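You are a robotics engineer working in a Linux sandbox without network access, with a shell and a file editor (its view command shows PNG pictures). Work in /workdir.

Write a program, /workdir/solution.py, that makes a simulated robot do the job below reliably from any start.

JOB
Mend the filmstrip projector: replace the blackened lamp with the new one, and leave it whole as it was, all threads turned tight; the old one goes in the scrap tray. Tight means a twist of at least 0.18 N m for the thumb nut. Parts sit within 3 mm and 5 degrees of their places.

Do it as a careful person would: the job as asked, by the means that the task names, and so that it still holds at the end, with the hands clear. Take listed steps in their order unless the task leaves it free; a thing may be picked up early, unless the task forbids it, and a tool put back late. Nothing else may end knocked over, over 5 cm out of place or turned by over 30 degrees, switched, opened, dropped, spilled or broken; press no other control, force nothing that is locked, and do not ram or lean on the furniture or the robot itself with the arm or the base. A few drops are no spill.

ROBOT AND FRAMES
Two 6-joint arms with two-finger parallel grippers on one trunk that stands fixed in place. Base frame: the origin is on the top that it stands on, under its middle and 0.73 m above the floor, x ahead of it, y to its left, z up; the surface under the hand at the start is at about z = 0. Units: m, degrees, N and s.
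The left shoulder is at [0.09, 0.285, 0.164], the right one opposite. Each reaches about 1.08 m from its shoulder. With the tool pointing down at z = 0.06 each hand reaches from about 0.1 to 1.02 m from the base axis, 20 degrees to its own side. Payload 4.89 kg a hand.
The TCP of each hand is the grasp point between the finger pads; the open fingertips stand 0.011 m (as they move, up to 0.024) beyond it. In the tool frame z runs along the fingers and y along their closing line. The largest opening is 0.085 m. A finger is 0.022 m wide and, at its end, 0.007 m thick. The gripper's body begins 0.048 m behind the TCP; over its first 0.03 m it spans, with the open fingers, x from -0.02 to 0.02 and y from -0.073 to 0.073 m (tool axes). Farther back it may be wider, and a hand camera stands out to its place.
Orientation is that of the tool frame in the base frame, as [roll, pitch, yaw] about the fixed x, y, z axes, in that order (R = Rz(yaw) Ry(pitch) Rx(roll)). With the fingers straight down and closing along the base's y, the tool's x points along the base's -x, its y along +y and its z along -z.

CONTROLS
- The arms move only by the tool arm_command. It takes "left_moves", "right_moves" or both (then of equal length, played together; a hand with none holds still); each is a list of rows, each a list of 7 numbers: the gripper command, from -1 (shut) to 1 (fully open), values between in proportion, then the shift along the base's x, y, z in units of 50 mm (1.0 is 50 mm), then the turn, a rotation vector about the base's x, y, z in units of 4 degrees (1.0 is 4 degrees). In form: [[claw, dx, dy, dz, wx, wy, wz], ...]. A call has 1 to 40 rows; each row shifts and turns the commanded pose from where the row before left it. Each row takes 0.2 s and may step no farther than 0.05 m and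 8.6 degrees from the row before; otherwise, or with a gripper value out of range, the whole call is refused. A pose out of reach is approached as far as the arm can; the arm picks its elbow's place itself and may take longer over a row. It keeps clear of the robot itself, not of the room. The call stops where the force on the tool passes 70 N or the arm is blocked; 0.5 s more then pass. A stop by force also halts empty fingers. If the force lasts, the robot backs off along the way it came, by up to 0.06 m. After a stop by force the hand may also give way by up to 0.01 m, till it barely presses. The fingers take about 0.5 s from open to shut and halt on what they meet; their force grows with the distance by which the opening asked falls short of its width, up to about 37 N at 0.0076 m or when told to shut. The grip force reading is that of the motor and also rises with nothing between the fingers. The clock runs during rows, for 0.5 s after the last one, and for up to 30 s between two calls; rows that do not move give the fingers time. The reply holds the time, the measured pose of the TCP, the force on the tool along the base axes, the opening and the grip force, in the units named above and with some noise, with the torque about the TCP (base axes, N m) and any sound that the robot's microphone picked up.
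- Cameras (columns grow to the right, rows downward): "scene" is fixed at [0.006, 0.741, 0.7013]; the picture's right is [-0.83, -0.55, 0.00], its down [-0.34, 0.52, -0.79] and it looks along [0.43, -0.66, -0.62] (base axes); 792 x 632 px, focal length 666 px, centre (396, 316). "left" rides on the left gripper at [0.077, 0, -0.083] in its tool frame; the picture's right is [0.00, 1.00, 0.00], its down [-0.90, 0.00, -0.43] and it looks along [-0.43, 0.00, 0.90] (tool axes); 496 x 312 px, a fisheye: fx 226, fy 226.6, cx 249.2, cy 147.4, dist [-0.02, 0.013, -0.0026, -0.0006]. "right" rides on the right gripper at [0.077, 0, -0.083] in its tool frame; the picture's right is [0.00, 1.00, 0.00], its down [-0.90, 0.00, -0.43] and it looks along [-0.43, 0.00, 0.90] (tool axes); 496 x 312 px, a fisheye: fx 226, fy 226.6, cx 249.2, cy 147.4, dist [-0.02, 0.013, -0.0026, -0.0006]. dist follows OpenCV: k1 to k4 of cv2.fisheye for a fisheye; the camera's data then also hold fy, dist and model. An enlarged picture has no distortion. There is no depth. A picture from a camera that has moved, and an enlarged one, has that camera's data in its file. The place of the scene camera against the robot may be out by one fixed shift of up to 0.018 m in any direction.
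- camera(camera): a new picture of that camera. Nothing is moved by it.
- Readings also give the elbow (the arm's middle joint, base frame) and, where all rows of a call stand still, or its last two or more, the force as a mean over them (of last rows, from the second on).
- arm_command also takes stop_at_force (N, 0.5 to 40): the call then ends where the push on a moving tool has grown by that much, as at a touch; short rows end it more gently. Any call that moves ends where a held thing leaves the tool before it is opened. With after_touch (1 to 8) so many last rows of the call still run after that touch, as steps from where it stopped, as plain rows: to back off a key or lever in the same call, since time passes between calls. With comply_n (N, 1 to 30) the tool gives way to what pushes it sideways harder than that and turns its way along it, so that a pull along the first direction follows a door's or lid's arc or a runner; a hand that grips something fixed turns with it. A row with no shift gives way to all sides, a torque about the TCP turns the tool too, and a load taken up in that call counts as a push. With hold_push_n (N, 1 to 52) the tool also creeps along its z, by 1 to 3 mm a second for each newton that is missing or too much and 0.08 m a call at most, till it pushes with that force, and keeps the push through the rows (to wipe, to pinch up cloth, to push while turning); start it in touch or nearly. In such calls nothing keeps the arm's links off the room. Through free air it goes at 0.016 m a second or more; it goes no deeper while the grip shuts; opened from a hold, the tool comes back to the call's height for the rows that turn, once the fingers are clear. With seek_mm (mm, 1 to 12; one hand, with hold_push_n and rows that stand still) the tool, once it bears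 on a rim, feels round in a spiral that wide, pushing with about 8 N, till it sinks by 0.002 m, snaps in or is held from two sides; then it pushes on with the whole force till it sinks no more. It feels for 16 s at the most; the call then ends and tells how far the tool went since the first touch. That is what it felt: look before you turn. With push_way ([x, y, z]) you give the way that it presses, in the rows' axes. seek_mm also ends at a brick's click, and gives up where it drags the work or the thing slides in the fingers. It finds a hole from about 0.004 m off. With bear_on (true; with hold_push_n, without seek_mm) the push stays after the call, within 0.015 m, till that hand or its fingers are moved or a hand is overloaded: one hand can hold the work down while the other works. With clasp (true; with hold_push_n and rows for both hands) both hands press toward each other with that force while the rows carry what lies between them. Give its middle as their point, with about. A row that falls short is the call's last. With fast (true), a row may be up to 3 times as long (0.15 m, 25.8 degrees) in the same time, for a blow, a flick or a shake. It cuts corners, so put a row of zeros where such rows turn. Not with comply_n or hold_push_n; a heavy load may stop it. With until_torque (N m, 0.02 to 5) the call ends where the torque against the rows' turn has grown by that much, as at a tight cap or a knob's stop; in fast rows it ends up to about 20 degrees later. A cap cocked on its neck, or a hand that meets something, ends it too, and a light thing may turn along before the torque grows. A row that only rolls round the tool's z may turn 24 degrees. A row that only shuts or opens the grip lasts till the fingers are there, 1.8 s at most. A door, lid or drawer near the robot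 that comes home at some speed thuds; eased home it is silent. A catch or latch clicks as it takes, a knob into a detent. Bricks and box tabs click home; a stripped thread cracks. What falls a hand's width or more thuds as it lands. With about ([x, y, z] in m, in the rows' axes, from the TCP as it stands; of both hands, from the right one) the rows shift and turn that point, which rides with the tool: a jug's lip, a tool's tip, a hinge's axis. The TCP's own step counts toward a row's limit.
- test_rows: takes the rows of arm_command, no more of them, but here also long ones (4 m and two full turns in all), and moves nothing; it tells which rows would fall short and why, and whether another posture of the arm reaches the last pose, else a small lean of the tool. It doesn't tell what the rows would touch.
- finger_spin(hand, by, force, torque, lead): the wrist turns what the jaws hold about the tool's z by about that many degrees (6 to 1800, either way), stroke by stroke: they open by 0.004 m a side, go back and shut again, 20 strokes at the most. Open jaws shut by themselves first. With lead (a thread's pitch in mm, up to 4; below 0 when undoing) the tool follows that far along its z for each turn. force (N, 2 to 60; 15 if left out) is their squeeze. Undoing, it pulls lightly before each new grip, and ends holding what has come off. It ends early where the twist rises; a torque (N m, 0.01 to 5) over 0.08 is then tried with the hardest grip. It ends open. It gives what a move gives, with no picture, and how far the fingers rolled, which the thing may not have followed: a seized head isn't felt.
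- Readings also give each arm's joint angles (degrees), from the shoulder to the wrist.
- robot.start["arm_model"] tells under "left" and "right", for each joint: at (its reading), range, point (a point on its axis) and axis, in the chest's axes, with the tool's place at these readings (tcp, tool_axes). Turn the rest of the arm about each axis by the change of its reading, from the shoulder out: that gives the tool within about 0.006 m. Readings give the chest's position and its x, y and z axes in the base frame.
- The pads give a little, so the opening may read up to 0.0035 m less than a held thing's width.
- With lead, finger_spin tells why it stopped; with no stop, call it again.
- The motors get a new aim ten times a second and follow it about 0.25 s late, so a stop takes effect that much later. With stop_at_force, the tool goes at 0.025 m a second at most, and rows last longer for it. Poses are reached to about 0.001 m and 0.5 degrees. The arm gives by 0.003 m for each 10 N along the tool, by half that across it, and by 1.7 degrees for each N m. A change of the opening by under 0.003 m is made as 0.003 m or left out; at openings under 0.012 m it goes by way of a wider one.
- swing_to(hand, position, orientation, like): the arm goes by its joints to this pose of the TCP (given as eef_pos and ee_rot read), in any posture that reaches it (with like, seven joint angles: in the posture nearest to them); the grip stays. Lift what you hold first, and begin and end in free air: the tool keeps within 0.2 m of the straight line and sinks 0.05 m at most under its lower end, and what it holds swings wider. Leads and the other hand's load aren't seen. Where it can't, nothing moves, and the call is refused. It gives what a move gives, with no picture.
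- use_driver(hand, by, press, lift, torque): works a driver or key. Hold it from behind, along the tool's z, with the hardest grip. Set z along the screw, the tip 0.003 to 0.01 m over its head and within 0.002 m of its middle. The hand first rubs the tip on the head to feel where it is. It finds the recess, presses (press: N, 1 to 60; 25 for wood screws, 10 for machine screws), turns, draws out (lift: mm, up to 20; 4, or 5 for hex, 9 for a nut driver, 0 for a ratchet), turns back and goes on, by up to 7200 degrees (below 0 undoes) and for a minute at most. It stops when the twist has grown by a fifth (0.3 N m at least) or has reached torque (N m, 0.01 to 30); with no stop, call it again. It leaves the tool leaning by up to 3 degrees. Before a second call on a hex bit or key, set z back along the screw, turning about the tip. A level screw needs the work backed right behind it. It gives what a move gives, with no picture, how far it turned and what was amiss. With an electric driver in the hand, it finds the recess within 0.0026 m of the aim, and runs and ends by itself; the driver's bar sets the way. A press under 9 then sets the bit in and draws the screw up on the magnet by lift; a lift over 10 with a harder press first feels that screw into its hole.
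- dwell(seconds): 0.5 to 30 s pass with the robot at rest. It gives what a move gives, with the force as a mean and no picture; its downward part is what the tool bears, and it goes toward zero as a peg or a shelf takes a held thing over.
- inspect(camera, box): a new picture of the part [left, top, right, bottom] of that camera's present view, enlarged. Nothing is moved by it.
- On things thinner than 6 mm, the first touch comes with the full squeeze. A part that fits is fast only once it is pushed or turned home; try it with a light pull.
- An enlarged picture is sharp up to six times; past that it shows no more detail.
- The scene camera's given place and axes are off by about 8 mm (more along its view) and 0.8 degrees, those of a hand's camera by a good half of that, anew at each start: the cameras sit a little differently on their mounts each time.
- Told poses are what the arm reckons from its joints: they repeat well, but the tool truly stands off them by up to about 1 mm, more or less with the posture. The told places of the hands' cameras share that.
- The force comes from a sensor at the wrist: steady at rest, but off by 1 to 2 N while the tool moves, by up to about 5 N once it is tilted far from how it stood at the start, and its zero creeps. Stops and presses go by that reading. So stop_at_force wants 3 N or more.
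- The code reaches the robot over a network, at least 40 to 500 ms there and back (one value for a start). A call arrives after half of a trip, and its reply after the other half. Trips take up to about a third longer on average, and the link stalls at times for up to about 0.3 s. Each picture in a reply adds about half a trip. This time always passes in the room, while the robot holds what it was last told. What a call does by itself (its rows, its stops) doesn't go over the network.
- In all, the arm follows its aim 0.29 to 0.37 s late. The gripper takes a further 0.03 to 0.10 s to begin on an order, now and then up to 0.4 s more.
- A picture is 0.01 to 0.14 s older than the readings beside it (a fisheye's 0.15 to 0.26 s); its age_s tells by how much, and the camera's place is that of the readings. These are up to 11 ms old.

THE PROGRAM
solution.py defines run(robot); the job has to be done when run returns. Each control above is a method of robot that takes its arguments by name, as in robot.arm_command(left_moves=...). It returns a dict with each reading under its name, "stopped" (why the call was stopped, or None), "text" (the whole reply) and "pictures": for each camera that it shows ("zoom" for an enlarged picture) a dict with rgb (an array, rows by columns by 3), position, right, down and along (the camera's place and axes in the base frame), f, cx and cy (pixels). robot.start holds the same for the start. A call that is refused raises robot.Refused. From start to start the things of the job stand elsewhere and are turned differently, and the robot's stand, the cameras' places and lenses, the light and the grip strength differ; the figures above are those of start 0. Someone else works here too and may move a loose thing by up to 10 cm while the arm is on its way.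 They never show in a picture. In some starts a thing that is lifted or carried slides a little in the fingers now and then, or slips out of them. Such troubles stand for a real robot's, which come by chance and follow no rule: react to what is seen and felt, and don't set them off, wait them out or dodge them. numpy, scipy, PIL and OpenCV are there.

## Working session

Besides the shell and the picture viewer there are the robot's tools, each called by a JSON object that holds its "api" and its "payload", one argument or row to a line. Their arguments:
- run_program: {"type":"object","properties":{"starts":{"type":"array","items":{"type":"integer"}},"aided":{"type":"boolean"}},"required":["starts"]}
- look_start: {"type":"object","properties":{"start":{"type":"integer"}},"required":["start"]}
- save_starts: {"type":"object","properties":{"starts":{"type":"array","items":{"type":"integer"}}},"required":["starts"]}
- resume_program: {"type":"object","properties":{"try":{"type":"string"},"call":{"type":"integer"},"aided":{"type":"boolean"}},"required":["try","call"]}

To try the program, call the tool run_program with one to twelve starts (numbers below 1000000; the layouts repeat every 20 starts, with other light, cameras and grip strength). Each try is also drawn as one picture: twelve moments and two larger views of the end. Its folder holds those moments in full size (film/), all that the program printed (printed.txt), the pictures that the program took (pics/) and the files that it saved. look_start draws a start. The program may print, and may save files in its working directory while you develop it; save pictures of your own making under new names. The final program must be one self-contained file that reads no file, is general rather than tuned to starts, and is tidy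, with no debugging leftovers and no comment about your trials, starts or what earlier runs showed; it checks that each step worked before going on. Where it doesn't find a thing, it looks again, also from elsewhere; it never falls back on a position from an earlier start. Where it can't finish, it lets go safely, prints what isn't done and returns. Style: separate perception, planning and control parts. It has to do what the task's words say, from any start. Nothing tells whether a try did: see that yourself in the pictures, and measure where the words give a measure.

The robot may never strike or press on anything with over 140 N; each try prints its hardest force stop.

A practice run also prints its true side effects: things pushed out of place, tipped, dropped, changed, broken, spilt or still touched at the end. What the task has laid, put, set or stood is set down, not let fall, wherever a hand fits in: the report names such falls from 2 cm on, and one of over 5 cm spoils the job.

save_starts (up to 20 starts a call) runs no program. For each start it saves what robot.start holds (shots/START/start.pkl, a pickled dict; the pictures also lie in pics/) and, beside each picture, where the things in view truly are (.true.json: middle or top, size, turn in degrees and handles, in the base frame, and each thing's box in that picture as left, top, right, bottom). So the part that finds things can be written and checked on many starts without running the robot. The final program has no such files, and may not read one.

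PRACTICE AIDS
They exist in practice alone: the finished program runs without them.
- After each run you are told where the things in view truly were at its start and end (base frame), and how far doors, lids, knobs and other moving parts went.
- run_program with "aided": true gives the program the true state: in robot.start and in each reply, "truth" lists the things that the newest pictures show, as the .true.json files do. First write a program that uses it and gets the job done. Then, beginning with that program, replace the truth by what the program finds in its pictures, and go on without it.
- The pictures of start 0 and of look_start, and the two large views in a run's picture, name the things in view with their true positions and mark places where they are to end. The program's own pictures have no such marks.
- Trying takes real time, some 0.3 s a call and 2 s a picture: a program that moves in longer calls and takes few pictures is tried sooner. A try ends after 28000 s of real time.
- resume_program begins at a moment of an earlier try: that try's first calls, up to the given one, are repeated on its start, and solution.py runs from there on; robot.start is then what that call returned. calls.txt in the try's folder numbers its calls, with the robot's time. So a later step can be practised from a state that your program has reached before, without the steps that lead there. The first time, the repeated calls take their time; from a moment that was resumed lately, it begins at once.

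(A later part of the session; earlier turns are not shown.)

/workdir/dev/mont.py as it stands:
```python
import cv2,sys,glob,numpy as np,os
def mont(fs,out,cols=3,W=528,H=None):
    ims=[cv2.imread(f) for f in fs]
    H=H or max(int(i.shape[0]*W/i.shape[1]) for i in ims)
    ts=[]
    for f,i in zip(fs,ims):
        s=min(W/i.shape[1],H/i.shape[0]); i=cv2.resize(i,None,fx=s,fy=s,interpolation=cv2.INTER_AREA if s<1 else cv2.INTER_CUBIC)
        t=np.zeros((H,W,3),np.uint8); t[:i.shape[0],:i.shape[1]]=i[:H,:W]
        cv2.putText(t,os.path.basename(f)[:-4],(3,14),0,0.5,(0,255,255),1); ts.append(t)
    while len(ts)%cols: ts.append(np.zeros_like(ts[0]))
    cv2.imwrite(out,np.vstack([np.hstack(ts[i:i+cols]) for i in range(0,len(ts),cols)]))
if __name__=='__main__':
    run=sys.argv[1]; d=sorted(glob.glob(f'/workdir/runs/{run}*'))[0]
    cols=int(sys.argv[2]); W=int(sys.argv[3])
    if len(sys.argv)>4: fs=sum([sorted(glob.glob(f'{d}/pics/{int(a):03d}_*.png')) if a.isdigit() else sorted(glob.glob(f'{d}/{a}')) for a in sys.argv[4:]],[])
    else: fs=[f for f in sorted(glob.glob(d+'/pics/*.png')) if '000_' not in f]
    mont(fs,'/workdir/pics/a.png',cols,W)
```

```bash
cd /workdir; cat src/c_perception.py
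```

```text
# ==================================================================================================
# Perception
# ==================================================================================================

CONTRAST = np.array([[0.58, 0.58, 0.58], [2.1, -2.1, 0], [1.2, 1.2, -2.4]], np.float32)
MAP_CELL = 0.004
MAP = grid(np.arange(0.04, 0.70, MAP_CELL), np.arange(-0.56, 0.60, MAP_CELL))

# How far a thing may be from its guessed pose: millimetres along, and degrees about, x, y and z.
FLAT = (10, 10, 0.3, 0.1, 0.1, 10)  # standing on a known level
RAISED = (10, 10, 5, 0.3, 0.3, 10)  # standing on something
LOOSE = (10, 10, 6, 10, 10, 10)  # lying anyhow
THREADED = (3, 3, 4, 0.1, 0.1, 0.1)  # on a post
GUIDED = (0.5, 0.5, 4, 2, 2, 2)  # on its way into its seat
HOOKED = (3, 3, 3, 8, 4, 5)  # hanging askew on a post
PINCHED = (6, 0.5, 6, 0.3, 5, 0.7)  # between the fingers, in the tool's axes

CHANCE = 0.25  # the support that a wrong pose finds
GOOD = 0.12  # by how much the support of a good fit lies over the least that counts
SURE = 0.5  # the merit from which the fit of a part leaves little doubt


def camera_pose(picture):
    pose = shift(*picture["position"])
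    axes = np.array([picture["right"], picture["down"], picture["along"]]).T
    pose[:3, :3] = Rotation.from_matrix(axes).as_matrix()
    return pose


def project(lens, camera, points):
    local = carry(inv(camera), points)
    flat = local[..., :2] / np.maximum(local[..., 2:], 1e-4)
    if "dist" in lens:
        angle = np.arctan(norm(flat, axis=-1, keepdims=True))
        flat = unit(flat) * angle * np.polyval([*lens["dist"][::-1], 1], angle ** 2)
    return flat * (lens["f"], lens.get("fy", lens["f"])) + (lens["cx"], lens["cy"])


def nudge(values):
    """The pose for a shift in millimetres and a rotation vector."""
    return shift(*np.asarray(values[:3]) / 1000) @ turn(*values[3:6])


def sample(image, pixels, outside=0.0):
    count = pixels.size // 2
    rows = np.resize(pixels.astype(np.float32), (count // 512 + 1, 512, 2))
    found = cv2.remap(image, rows, None, cv2.INTER_LINEAR, borderMode=cv2.BORDER_CONSTANT, borderValue=outside)
    return found.reshape(-1, *image.shape[2:])[:count].reshape(pixels.shape[:-1] + image.shape[2:])


class View:
    """A picture, the pose of its camera, and by name the bodies that were known when it was taken."""

    def __init__(self, picture, correction, table_colour, bodies):
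        self.lens = picture
        self.camera = camera_pose(picture) @ correction
        self.eye = place(self.camera)
        self.bodies = bodies
        rgb = cv2.GaussianBlur(picture["rgb"].astype(np.float32), (0, 0), 1.0)
        self.size = np.array(rgb.shape[1::-1])
        contrast = rgb @ CONTRAST.T
        self.dx = cv2.Sobel(contrast, cv2.CV_32F, 1, 0) / 8
        self.dy = cv2.Sobel(contrast, cv2.CV_32F, 0, 1) / 8
        self.grain = 1.0 + 1.5 * np.median(np.sqrt((self.dx ** 2 + self.dy ** 2).sum(-1)))
        red, green, blue = np.moveaxis(np.log(rgb + 6), -1, 0)
        self.colour = np.stack([red - green, blue - green, (red + green + blue) / 3], -1)
        if table_colour is None:
            seen = sample(self.colour, self.project(MAP[5:100, 65:250]), (np.nan,) * 3)
            table_colour = np.nanmedian(seen, axis=(0, 1))
        self.table_colour = table_colour

    def without(self, *names):
        view = copy(self)
        view.bodies = {name: body for name, body in self.bodies.items() if name not in names}
        return view

    def project(self, points):
        return project(self.lens, self.camera, points)

    def pixel_size(self, point):
        return norm(point - self.eye) / self.lens["f"]

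    def mask(self, bodies, margin=2):
        """The pixels that the bodies cover."""
        mask = np.zeros(self.size[::-1], np.uint8)
        for body in bodies:
            for solid in body.shape.solids:
                points = carry(body.pose, solid.points)
                points = points[(points - self.eye) @ self.camera[:3, 2] > 0.02]
                if len(points) > 2:
                    cv2.fillConvexPoly(mask, cv2.convexHull(self.project(points).astype(np.int32)), 1)
        return cv2.dilate(mask, np.ones((2 * margin + 1,) * 2, np.uint8)) > 0

    def tint(self, name):
        image = np.float32(TINTS[name.removeprefix("not ")](*np.moveaxis(self.colour - self.table_colour, -1, 0)))
        return 1 - image if name.startswith("not ") else image

    def shows(self, points, bodies=()):
        """Which points lie in the picture with no body before them."""
        pixels = self.project(points)
        seen = np.all((pixels > 5) & (pixels < self.size - 6), -1)
        if "dist" in self.lens:
            seen &= norm(pixels - self.size / 2, axis=-1) < 0.46 * self.size[0]
        ways, lengths = unit(self.eye - points), norm(self.eye - points, axis=-1)
        for body in (*bodies, *self.bodies.values()):
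            reach = np.maximum(np.sum((body.middle - points) * ways, -1, keepdims=True), 0)
            rays = np.flatnonzero(seen & (norm(points + reach * ways - body.middle, axis=-1) < body.shape.radius))
            gone = np.full(len(rays), 0.0006)
            while len(rays):
                gap = body.distance(points[rays] + gone[:, None] * ways[rays], opaque=True)
                seen[rays[gap < -0.0002]] = False
                gone += np.maximum(gap, 0.0003 + 0.15 * np.minimum(gone, 0.015))
                going = seen[rays] & (gone < np.minimum(reach[rays, 0] + body.shape.radius, lengths[rays]))
                rays, gone = rays[going], gone[going]
        return seen

    def outline(self, body, spacing=4):
        """The body's visible edge points in its own frame, and the edges' normals in the picture."""
        local = body.shape.outline(carry(inv(body.pose), self.eye))
        world = moved(body.pose, local)
        pixels = self.project(world[:, :3])
        along = unit(self.project(world[:, :3] + 1e-4 * world[:, 3:]) - pixels)
        seen = np.flatnonzero(self.shows(world[:, :3], [body]))
        _, first = np.unique(pixels[seen] // spacing, axis=0, return_index=True)
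        keep = seen[first]
        return local[keep, :3], along[keep, ::-1] * (1, -1)

    def edges_at(self, pixels, normals):
        """The contrast along the normals, and how clearly it is an edge that runs that way (0 to 1)."""
        dx, dy = sample(self.dx, pixels), sample(self.dy, pixels)
        nx, ny = normals[..., :1], normals[..., 1:]
        across, along = norm(dx * nx + dy * ny, axis=-1), norm(dy * nx - dx * ny, axis=-1)
        return across, np.maximum(across ** 2 - 3 * along ** 2, 0) / (across ** 2 + self.grain ** 2)

    def edge_offsets(self, pixels, normals, reach):
        """How far the nearest clear edge lies along each normal, and how clear it is."""
        steps = np.arange(-reach - 1, reach + 1.1, 0.5)
        contrast, clarity = self.edges_at(pixels[:, None] + steps[:, None] * normals[:, None], normals[:, None])
        before, here, after = contrast[:, :-2], contrast[:, 1:-1], contrast[:, 2:]
        clarity = clarity[:, 1:-1] * ((here >= before) & (here > after))
        best = np.arange(len(pixels)), np.argmax(clarity * here ** 0.3 * np.exp(-(steps[1:-1] / reach) ** 2), 1)
        bend = np.minimum(before - 2 * here + after, -1e-6)[best]
        return steps[1:-1][best[1]] + np.clip(0.25 * (before - after)[best] / bend, -0.3, 0.3), clarity[best]


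class Colours:
    """How well a thing of one kind would account for the colours in a view (0 to 1).

    It may show against the supports; where other known bodies are, the colours tell nothing.
    """

    def __init__(self, view, kind, supports=SUPPORTS):
        self.view, self.kind = view, kind
        hidden = view.mask(body for name, body in view.bodies.items() if name not in supports)
        self.maps = [cv2.GaussianBlur(np.where(hidden, np.float32(0.5), view.tint(tint)), (0, 0), 1.0)
                     for tint, _ in kind.patches]

    def score(self, pose, shifts=np.zeros((1, 3))):
        shares = [sample(image, self.view.project(carry(pose, points) + shifts[:, None]), 0.5).mean(-1)
                  for image, (_, points) in zip(self.maps, self.kind.patches)]
        if self.kind.pinches:
            end_on = unit(self.view.eye - place(pose) - shifts) @ pose[:3, 2] > 0.7  # its top then hides the rest
            shares = [np.where(end_on, shares[0], share) for share in shares]
            around = carry(pose, self.kind.shape.middle) + rings(self.kind.shape.radius + 0.006, 0, count=16)
            shares.append(1 - sample(self.maps[0], self.view.project(around + shifts[:, None]), 0.5).mean(-1))
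        return np.prod(shares, 0) ** (1 / len(shares))

    def search(self, resting, centre, radius, count=3):
        """The best poses on the level of `centre` and within `radius` of it."""
        size = self.kind.shape.radius
        step = np.clip(size / 12, 0.0025, 0.007)
        span = np.arange(-radius, radius, step)
        spots = grid(span, span).reshape(-1, 3)
        spots = spots[norm(spots, axis=1) < radius] + centre
        anchors = carry(resting, self.kind.patches[0][1])
        slack = round(norm(anchors[:, :2], axis=1).min() / self.view.pixel_size(centre))
        wanted = cv2.dilate(np.float32(self.maps[0] > 0.7), np.ones((2 * slack + 1,) * 2))
        spots = spots[sample(wanted, self.view.project(spots + (0, 0, anchors[:, 2].mean()))) > 0.5]
        if not len(spots):
            return []
        period = self.kind.period if abs(resting[2, 2]) > 0.99 else 360
        twist = np.degrees(2 * step / size) * (period > 0)
        yaws = np.arange(0, period, twist) if period else [0]
        scores = np.array([self.score(turn(z=yaw) @ resting, spots) for yaw in yaws])
        poses = []
        while len(poses) < count and scores.max() > 0.45:
            yaw, spot = np.unravel_index(scores.argmax(), scores.shape)
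            poses.append(self.polish(shift(*spots[spot]) @ turn(z=yaws[yaw]) @ resting, step, twist))
            scores[:, norm(spots - spots[spot], axis=1) < min(size, 0.04)] = 0
        return poses

    def polish(self, pose, step, twist):
        for scale in (1, 0.5, 0.25):
            shifts = patch(-1, 1, -1, 1, 0, 5, 5) * step * scale
            pivot = shift(*carry(pose, self.kind.shape.middle))
            poses = [about(pivot, turn(z=share * twist * scale)) @ pose for share in (0, -0.3, 0.3, -0.6, 0.6)]
            scores = np.array([self.score(trial, shifts) - 0.1 * norm(shifts, axis=1) for trial in poses])
            best = np.unravel_index(scores.argmax(), scores.shape)
            pose = shift(*shifts[best[1]]) @ poses[best[0]]
        return pose


def slide(view, body, radius, axes):
    """The body's pose, shifted in the x-y plane of `axes` to where its outline meets most edges."""
    points, normals = view.outline(body, spacing=7)
    if len(points) < 8:
        return body.pose
    step = 2 * view.pixel_size(body.middle)
    span = step * np.arange(-(radius // step), radius // step + 1)
    shifts = grid(span, span).reshape(-1, 3) @ axes[:3, :3].T
    _, clarity = view.edges_at(view.project(carry(body.pose, points) + shifts[:, None]), normals)
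    return shift(*shifts[np.argmax(clarity.mean(1) - 2 * norm(shifts, axis=1))]) @ body.pose


def fit_edges(views, body, spread, axes, reaches=(7, 4, 2.5, 2)):
    """The pose at which the body's outline lies on the edges in the views, and their support (0 to 1).

    `spread` tells how far it may lie from the given pose, in millimetres and degrees along `axes`.
    """
    pivot = shift(*body.middle - place(axes)) @ axes
    stiffness = np.asarray(spread, float) ** -2
    values = np.zeros(6)

    def pose_at(trial):
        return about(pivot, nudge(trial)) @ body.pose

    def pixels_at(trial):
        pose = pose_at(trial)
        return [view.project(carry(pose, points)) for view, (points, _) in zip(views, outlines)]

    for index, reach in enumerate(reaches):
        if index % 2 == 0:
            outlines = [view.outline(Body(body.shape, pose_at(values))) for view in views]
            if min(len(points) for points, _ in outlines) < 15:
                return body.pose, 0.0
            normals = np.vstack([normal for _, normal in outlines])
        for _ in range(2):
            pixels = pixels_at(values)
            offsets, clarity = np.hstack([view.edge_offsets(spots, normal, reach)
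                                          for view, spots, (_, normal) in zip(views, pixels, outlines)])
            slopes = np.stack([np.sum((np.vstack(pixels_at(values + 0.01 * way)) - np.vstack(pixels)) * normals, 1)
                               for way in np.eye(6)], 1) / 0.01
            change = np.zeros(6)
            for width in np.array([1, 0.6, 0.4, 0.3, 0.3]) * reach:
                weights = 0.25 * clarity / (1 + ((offsets - slopes @ change) / width) ** 2) ** 2
                change = np.linalg.solve(slopes.T @ (weights[:, None] * slopes) + np.diag(stiffness),
                                         slopes.T @ (weights * offsets) - stiffness * values)
            values = values + change
    return pose_at(values), float(np.mean(clarity * np.exp(-((offsets - slopes @ change) / 1.5) ** 2)))


def refit(view, kind, starts, radius, spread, axes):
    """Slide and fit a thing from one start after another, up to the first good fit. Returns all the fits."""
    fits = []
    for start in starts:
        pose = slide(view, Body(kind.shape, start), radius, axes)
        fits.append(fit_edges([view], Body(kind.shape, pose), spread, axes))
        if fits[-1][1] > kind.support + GOOD:
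            break
    return fits


def fit_on_table(views, body, spread):
    """Like `fit_edges`, but the body may not sink into the table, nor float over it unless its outline says so."""
    pose, support = fit_edges(views, body, spread, np.eye(4))
    fitted, lowered = Body(body.shape, pose), Body(body.shape, shift(z=-0.005) @ pose)
    depth, way = -fitted.points[:, 2].min(), views[-1].eye - fitted.middle
    borne = any(lowered.gap(other) < 0 for name, other in views[-1].bodies.items() if name in SUPPORTS)
    if abs(depth) < 0.002 or depth < 0 and borne:
        return pose, support
    lying = fit_edges(views, Body(body.shape, shift(*way * depth / way[2]) @ pose), FLAT, np.eye(4))
    return lying if depth > 0 or lying[1] > 0.85 * support else (pose, support)


def sightings(name, view, centre, radius, count, supports=SUPPORTS):
    """The thing in the poses that the colours speak for, the likeliest first."""
    kind = KINDS[name]
    colours = Colours(view, kind, supports)
    poses = [pose for rest in kind.rests for pose in colours.search(kind.resting(rest), centre, radius, count)]
    return [Body(kind.shape, pose) for pose in sorted(poses, key=lambda pose: -colours.score(pose)[0])]


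def perches(body, view, height):
    """Where a roughly seen body can lie: about where it is, or up to that much higher on the line of sight."""
    def free(pose):
        return all(Body(body.shape, pose).gap(other) > -0.0025
                   for name, other in view.bodies.items() if name in SUPPORTS)

    beside = filter(free, (shift(*step) @ body.pose for step in [(0, 0, 0), *rings(0.005, 0)]))
    way = (view.eye - body.middle) / (view.eye - body.middle)[2]
    poses = [shift(*rise * way) @ body.pose for rise in np.arange(0, height, 0.002)]
    clear = [free(pose) for pose in poses]
    borne = [pose for pose, here, below in zip(poses[1:], clear[1:], clear)
             if here and not below and not free(shift(z=-0.005) @ pose)]
    return [Body(body.shape, pose) for pose in [*itertools.islice(beside, 1), *borne]]


def leads(name, view, areas, table):
    """A few sightings in each area, apart from each other and off the heaps, each as a list of its perches.

    The projector has the same colours as the parts, so what shows against it comes last.
    """
    seen = []
    for supports, (centre, radius) in itertools.product((set(SUPPORTS) - {"projector"}, SUPPORTS), areas):
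        enough = len(seen) + 3
        for body in sightings(name, view, centre, radius, 10, supports):
            if len(seen) < enough and apart(body.middle, seen):
                bodies = perches(body, view, 0.15) if KINDS[name].pinches else [body]
                if bodies and table.distance(body.middle[None]) > 0:
                    seen.append(body.middle)
                    yield bodies


def best_fit(name, views, bodies, spreads, riders=()):
    """Fit a thing from each of some rough poses. Returns the best fit's merit (0 if it is no good) and pose.

    The best fit has the most outline on edges, beyond what chance would put there. A fit with a later one of the
    spreads has to be clearly better.
    """
    kind, fits = KINDS[name], []
    colours = Colours(views[-1], kind)
    for body in bodies:
        views[-1].bodies.update({part: Body(KINDS[part].shape, body.pose @ SEATS[part].pose) for part in riders})
        start = Body(body.shape, slide(views[-1], body, 0.006, np.eye(4)))
        for rank, spread in enumerate(spreads):
            pose, support = fit_on_table(views, start, spread)
            colour, length = colours.score(pose)[0], len(views[-1].outline(Body(body.shape, pose))[0])
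            fits.append(((0.9 ** rank * support * colour ** 0.5 - CHANCE) * length, support, colour, pose))
    _, support, colour, pose = max(fits, key=lambda fit: fit[0], default=(0, 0, 0, None))
    merit = colour * support
    return merit if colour > 0.5 and merit > 0.7 * kind.support else 0, pose


def guesses(name, view, body):
    """The ways in which a thing may lie about where the given body is."""
    kind, level = KINDS[name], max(body.points[:, 2].min(), 0)
    near = sightings(name, view, np.r_[body.middle[:2], level], 0.03, 1)
    if not kind.pinches:
        return near
    leaning = [Body(kind.shape, shift(*guess.middle[:2], level) @ turn(z=yaw) @ kind.resting(lean))
               for guess in near[:1] for lean in kind.leans for yaw in range(0, 360, 45)]
    for guess in [guess for guess in near if 45 < tilt(guess.pose) < 135]:  # it may as well lie end for end
        pivot = shift(*carry(guess.pose, (0, 0, kind.pinches[0].height)))
        near.append(Body(kind.shape, about(pivot, turn(z=180)) @ guess.pose))
    return [perch for guess in near for perch in perches(guess, view, 0.016)] + leaning


def fit_uncalibrated(view, body):
    """Like `fit_edges`, for a camera that may sit well off its given place, most of all along its view."""
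    way = unit(view.eye - body.middle)
    starts = [slide(view, Body(body.shape, shift(*way * depth) @ body.pose), 0.016, np.eye(4))
              for depth in np.linspace(-0.024, 0.024, 7)]
    return max((fit_edges([view], Body(body.shape, start), (8, 8, 8, 1, 1, 4), np.eye(4)) for start in starts),
               key=lambda fit: fit[1])


def solve_mount(views, poses):
    """The camera's error on its mount and the hood's pose, from the hood's pose as each view has it."""
    corners = patch(-0.05, 0.05, -0.028, 0.028, 0.104, 3, 3)
    level = shift(*place(poses[0])[:2], SEATS["hood"].pose[2, 3]) @ turn(z=heading(poses[0][:3, 0]))

    def hood(values):
        return level @ nudge([*values[6:9], 0, 0, values[9]])

    def misses(values):
        pixels = [(project(view.lens, view.camera @ nudge(values), carry(hood(values), corners))
                   - view.project(carry(pose, corners))).ravel() for view, pose in zip(views, poses)]
        return np.r_[np.concatenate(pixels), values[:3] / 5, values[3:6] / 0.3, values[8] / 0.4]

    result = least_squares(misses, np.zeros(10))
    return nudge(result.x), hood(result.x), float(np.sqrt(np.mean(result.fun ** 2)))


class Table:
    """Which part of the table is bare, and what lies on it besides the things of the job."""

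    def __init__(self):
        self.bare = np.zeros(MAP.shape[:2], bool)
        self.covered = np.zeros(MAP.shape[:2], bool)
        self.room = np.zeros(MAP.shape[:2])
        self.heaps = np.ones(MAP.shape[:2])

    def update(self, view):
        pixels = view.project(MAP)
        steep = unit(view.eye - MAP)[..., 2] > 0.6
        seen = steep & (sample(np.float32(view.mask(view.bodies.values(), margin=4)), pixels, 1.0) == 0)
        bare = sample(view.tint("table"), pixels) > 0.5
        self.bare[seen], self.covered[seen] = bare[seen], ~bare[seen]
        self.room = ndimage.distance_transform_edt(ndimage.binary_closing(self.bare)) * MAP_CELL
        heaps = ndimage.binary_opening(self.covered, np.ones((5, 5)))
        self.heaps = (ndimage.distance_transform_edt(~heaps) - ndimage.distance_transform_edt(heaps)) * MAP_CELL

    def distance(self, points):
        """How far points are from the unknown things, which are taken for steep heaps."""
        cells = ((points - MAP[0, 0]) / MAP_CELL)[:, :2].T
        aside = ndimage.map_coordinates(self.heaps, cells, order=1, mode="nearest")
        return np.maximum(0.55 * points[:, 2] + 0.83 * aside, points[:, 2] - 0.09)


class Scene:
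    """What is known of the things: their poses, which are on the projector and which is held."""

    def __init__(self):
        self.poses = {}
        self.mounted = set()
        self.held = None
        self.in_hand = None
        self.table = Table()

    def body(self, name):
        return Body(KINDS[name].shape, self.poses[name])

    def bodies(self, *without):
        return {name: self.body(name) for name in self.poses if name not in (self.held, *without)}

    def load(self, tool, in_hand=None):
        return Body(KINDS[self.held].shape, tool @ (self.in_hand if in_hand is None else in_hand))

    def let_go(self, tool):
        self.poses[self.held], self.held = tool @ self.in_hand, None

    def seat(self, name):
        return self.poses["projector"] @ SEATS[name].pose

    def record(self, name, pose):
        """Note a pose; of those that look the same, the one nearest to the last known."""
        before, period = self.poses.get(name), KINDS[name].period
        if before is not None and period:
            pose = max((pose @ turn(z=angle) for angle in range(0, 360, period)),
                       key=lambda twin: twin[:3, 0] @ before[:3, 0])
        if name == "projector":
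            for part in self.mounted:
                self.poses[part] = pose @ (SEATS[part].pose if before is None else inv(before) @ self.poses[part])
        self.poses[name] = pose


class Eye:
    """Finds and measures things with the hand's camera, from wherever the hand is."""

    def __init__(self, arm, scene):
        self.arm, self.scene = arm, scene
        self.lens = arm.robot.start["pictures"][arm.side]
        self.mount = inv(arm.pose) @ camera_pose(self.lens)
        self.correction = np.eye(4)
        self.table_colour = None

    def view(self, point=None, half=None):
        """The whole picture, or an enlarged one that shows `half` to each side of a point."""
        if point is None:
            picture = self.arm.call("camera", camera=self.arm.side)["pictures"][self.arm.side]
        else:
            camera = self.arm.pose @ self.mount @ self.correction
            size = np.array(self.lens["rgb"].shape[1::-1])
            reach = np.clip(self.lens["f"] * np.arctan(half / norm(point - place(camera))), 30, size.min() / 2)
            middle = np.clip(project(self.lens, camera, point), reach, size - reach)
            box = [int(edge) for edge in (*(middle - reach), *(middle + reach))]
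            picture = self.arm.call("inspect", camera=self.arm.side, box=box)["pictures"]["zoom"]
        tool = camera_pose(picture) @ inv(self.mount)
        bodies = {"hand": hand(tool, self.arm.opening), **self.scene.bodies()}
        if self.scene.held:
            bodies[self.scene.held] = self.scene.load(tool)
        view = View(picture, self.correction, self.table_colour, bodies)
        self.table_colour = view.table_colour
        return view

    def close_view(self, name, margin=0.018):
        body = self.scene.load(self.arm.pose) if name == self.scene.held else self.scene.body(name)
        if name == "projector":
            return self.view(carry(body.pose, (0, -0.02, 0.1)), 0.085)
        return self.view(body.middle, body.shape.radius + margin)

    def measure(self, name, view, radius=0.010, spread=FLAT):
        """Refine the place and heading of a thing that is about where it was. Tells whether it is there."""
        kind, body = KINDS[name], self.scene.body(name)
        starts = [about(shift(*body.middle), turn(z=yaw)) @ body.pose for yaw in (0, -4, 4)]
        fits = refit(view.without(name), kind, starts, radius, spread, np.eye(4))
        pose, support = fits[-1] if fits[-1][1] > max(kind.support + GOOD, fits[0][1] + 0.05) else fits[0]
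        if support > kind.support:
            self.scene.record(name, pose)
        return support > kind.support

    def measure_load(self):
        """Refine the held part's pose in the hand. Tells whether it was seen there."""
        name = self.scene.held
        view = self.close_view(name).without(name)
        tool = view.bodies["hand"].pose
        starts = [about(tool @ shift(z=0.015), turn(y=pitch)) @ self.scene.load(tool).pose
                  for pitch in (0, -8, 8, -16, 16)]
        pose, support = max(refit(view, KINDS[name], starts, 0.008, PINCHED, tool), key=lambda fit: fit[1])
        if support > KINDS[name].support:
            self.scene.in_hand = inv(tool) @ pose
        return support > KINDS[name].support

    def find(self, name, areas, not_at):
        """Search the view for a thing and fit it in an enlarged view of each lead, up to the first sure fit.

        Returns the merit and the pose of each fit that is any good. For a bulky thing any such fit is sure.
        """
        kind, riders, fits = KINDS[name], self.scene.mounted if name == "projector" else (), []
        for bodies in leads(name, self.view().without(name, *riders), areas, self.scene.table):
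            view = self.view(bodies[-1].middle, 1.3 * kind.shape.radius + 0.02).without(name, *riders)
            rough = [guess for body in bodies for guess in guesses(name, view, body)]
            merit, pose = best_fit(name, [view], rough, [RAISED if kind.pinches or riders else FLAT], riders)
            if merit and apart(carry(pose, kind.shape.middle), not_at):
                fits.append((merit if kind.pinches else 1, pose))
                if fits[-1][0] > SURE:
                    break
        return fits

    def make_out(self, name, views):
        """Tell from close views which way a part lies, and measure it. Tells whether it is there."""
        views, body = [view.without(name) for view in views], self.scene.body(name)
        merit, pose = best_fit(name, views, [body, *guesses(name, views[-1], body)], [RAISED, LOOSE])
        if merit:
            self.scene.record(name, pose)
        return merit > 0

    def finds_seated(self, name, view):
        """Whether a part is on its seat, or caught on its guide over it; if so, it counts as mounted."""
        kind, seat, projector, view = KINDS[name], SEATS[name], self.scene.poses["projector"], view.without(name)
        fits = [fit_edges([view], Body(kind.shape, projector @ shift(z=rise) @ seat.pose), GUIDED, projector)
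                for rise in np.arange(0, seat.entry, 0.003)]
        for askew in seat.askew:
            pose = slide(view, Body(kind.shape, projector @ askew), 0.006, np.eye(4))
            fits.append(fit_edges([view], Body(kind.shape, pose), HOOKED, projector))
        pose, support = max(fits, key=lambda fit: fit[1])
        seated = support > kind.support + 0.1 and Colours(view.without(*self.scene.mounted), kind).score(pose)[0] > 0.5
        if seated:
            self.scene.record(name, pose)
            self.scene.mounted.add(name)
        return seated

    def missing(self, known=()):
        """The things, besides those known to be, that should be in sight but show neither colour nor outline."""
        names, wide = [], self.view()
        for name, body in self.scene.bodies(*self.scene.mounted, *known).items():
            view = wide.without(name, *(self.scene.mounted if name == "projector" else ()))
            tint, points = KINDS[name].patches[0]
            points = carry(body.pose, points)
            points = points[view.shows(points) & (unit(view.eye - points)[:, 2] > 0.5)]
            faded = len(points) > 10 and sample(view.tint(tint), view.project(points)).mean() < 0.3
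            if faded and not self.measure(name, self.close_view(name)):
                names.append(name)
        return names
```

```bash
cd /workdir; python dev/mont.py 045_start3022 4 470 408 412 413 416 417 424 430 436 440 441 442 445 446 451 458 459 && cp pics/a.png pics/b.png; python dev/mont.py 045_start3022 4 470 462 463 567 568 581 588 597 605 613 618 624 629 635 636 639 640
```

```text
(no output)
```

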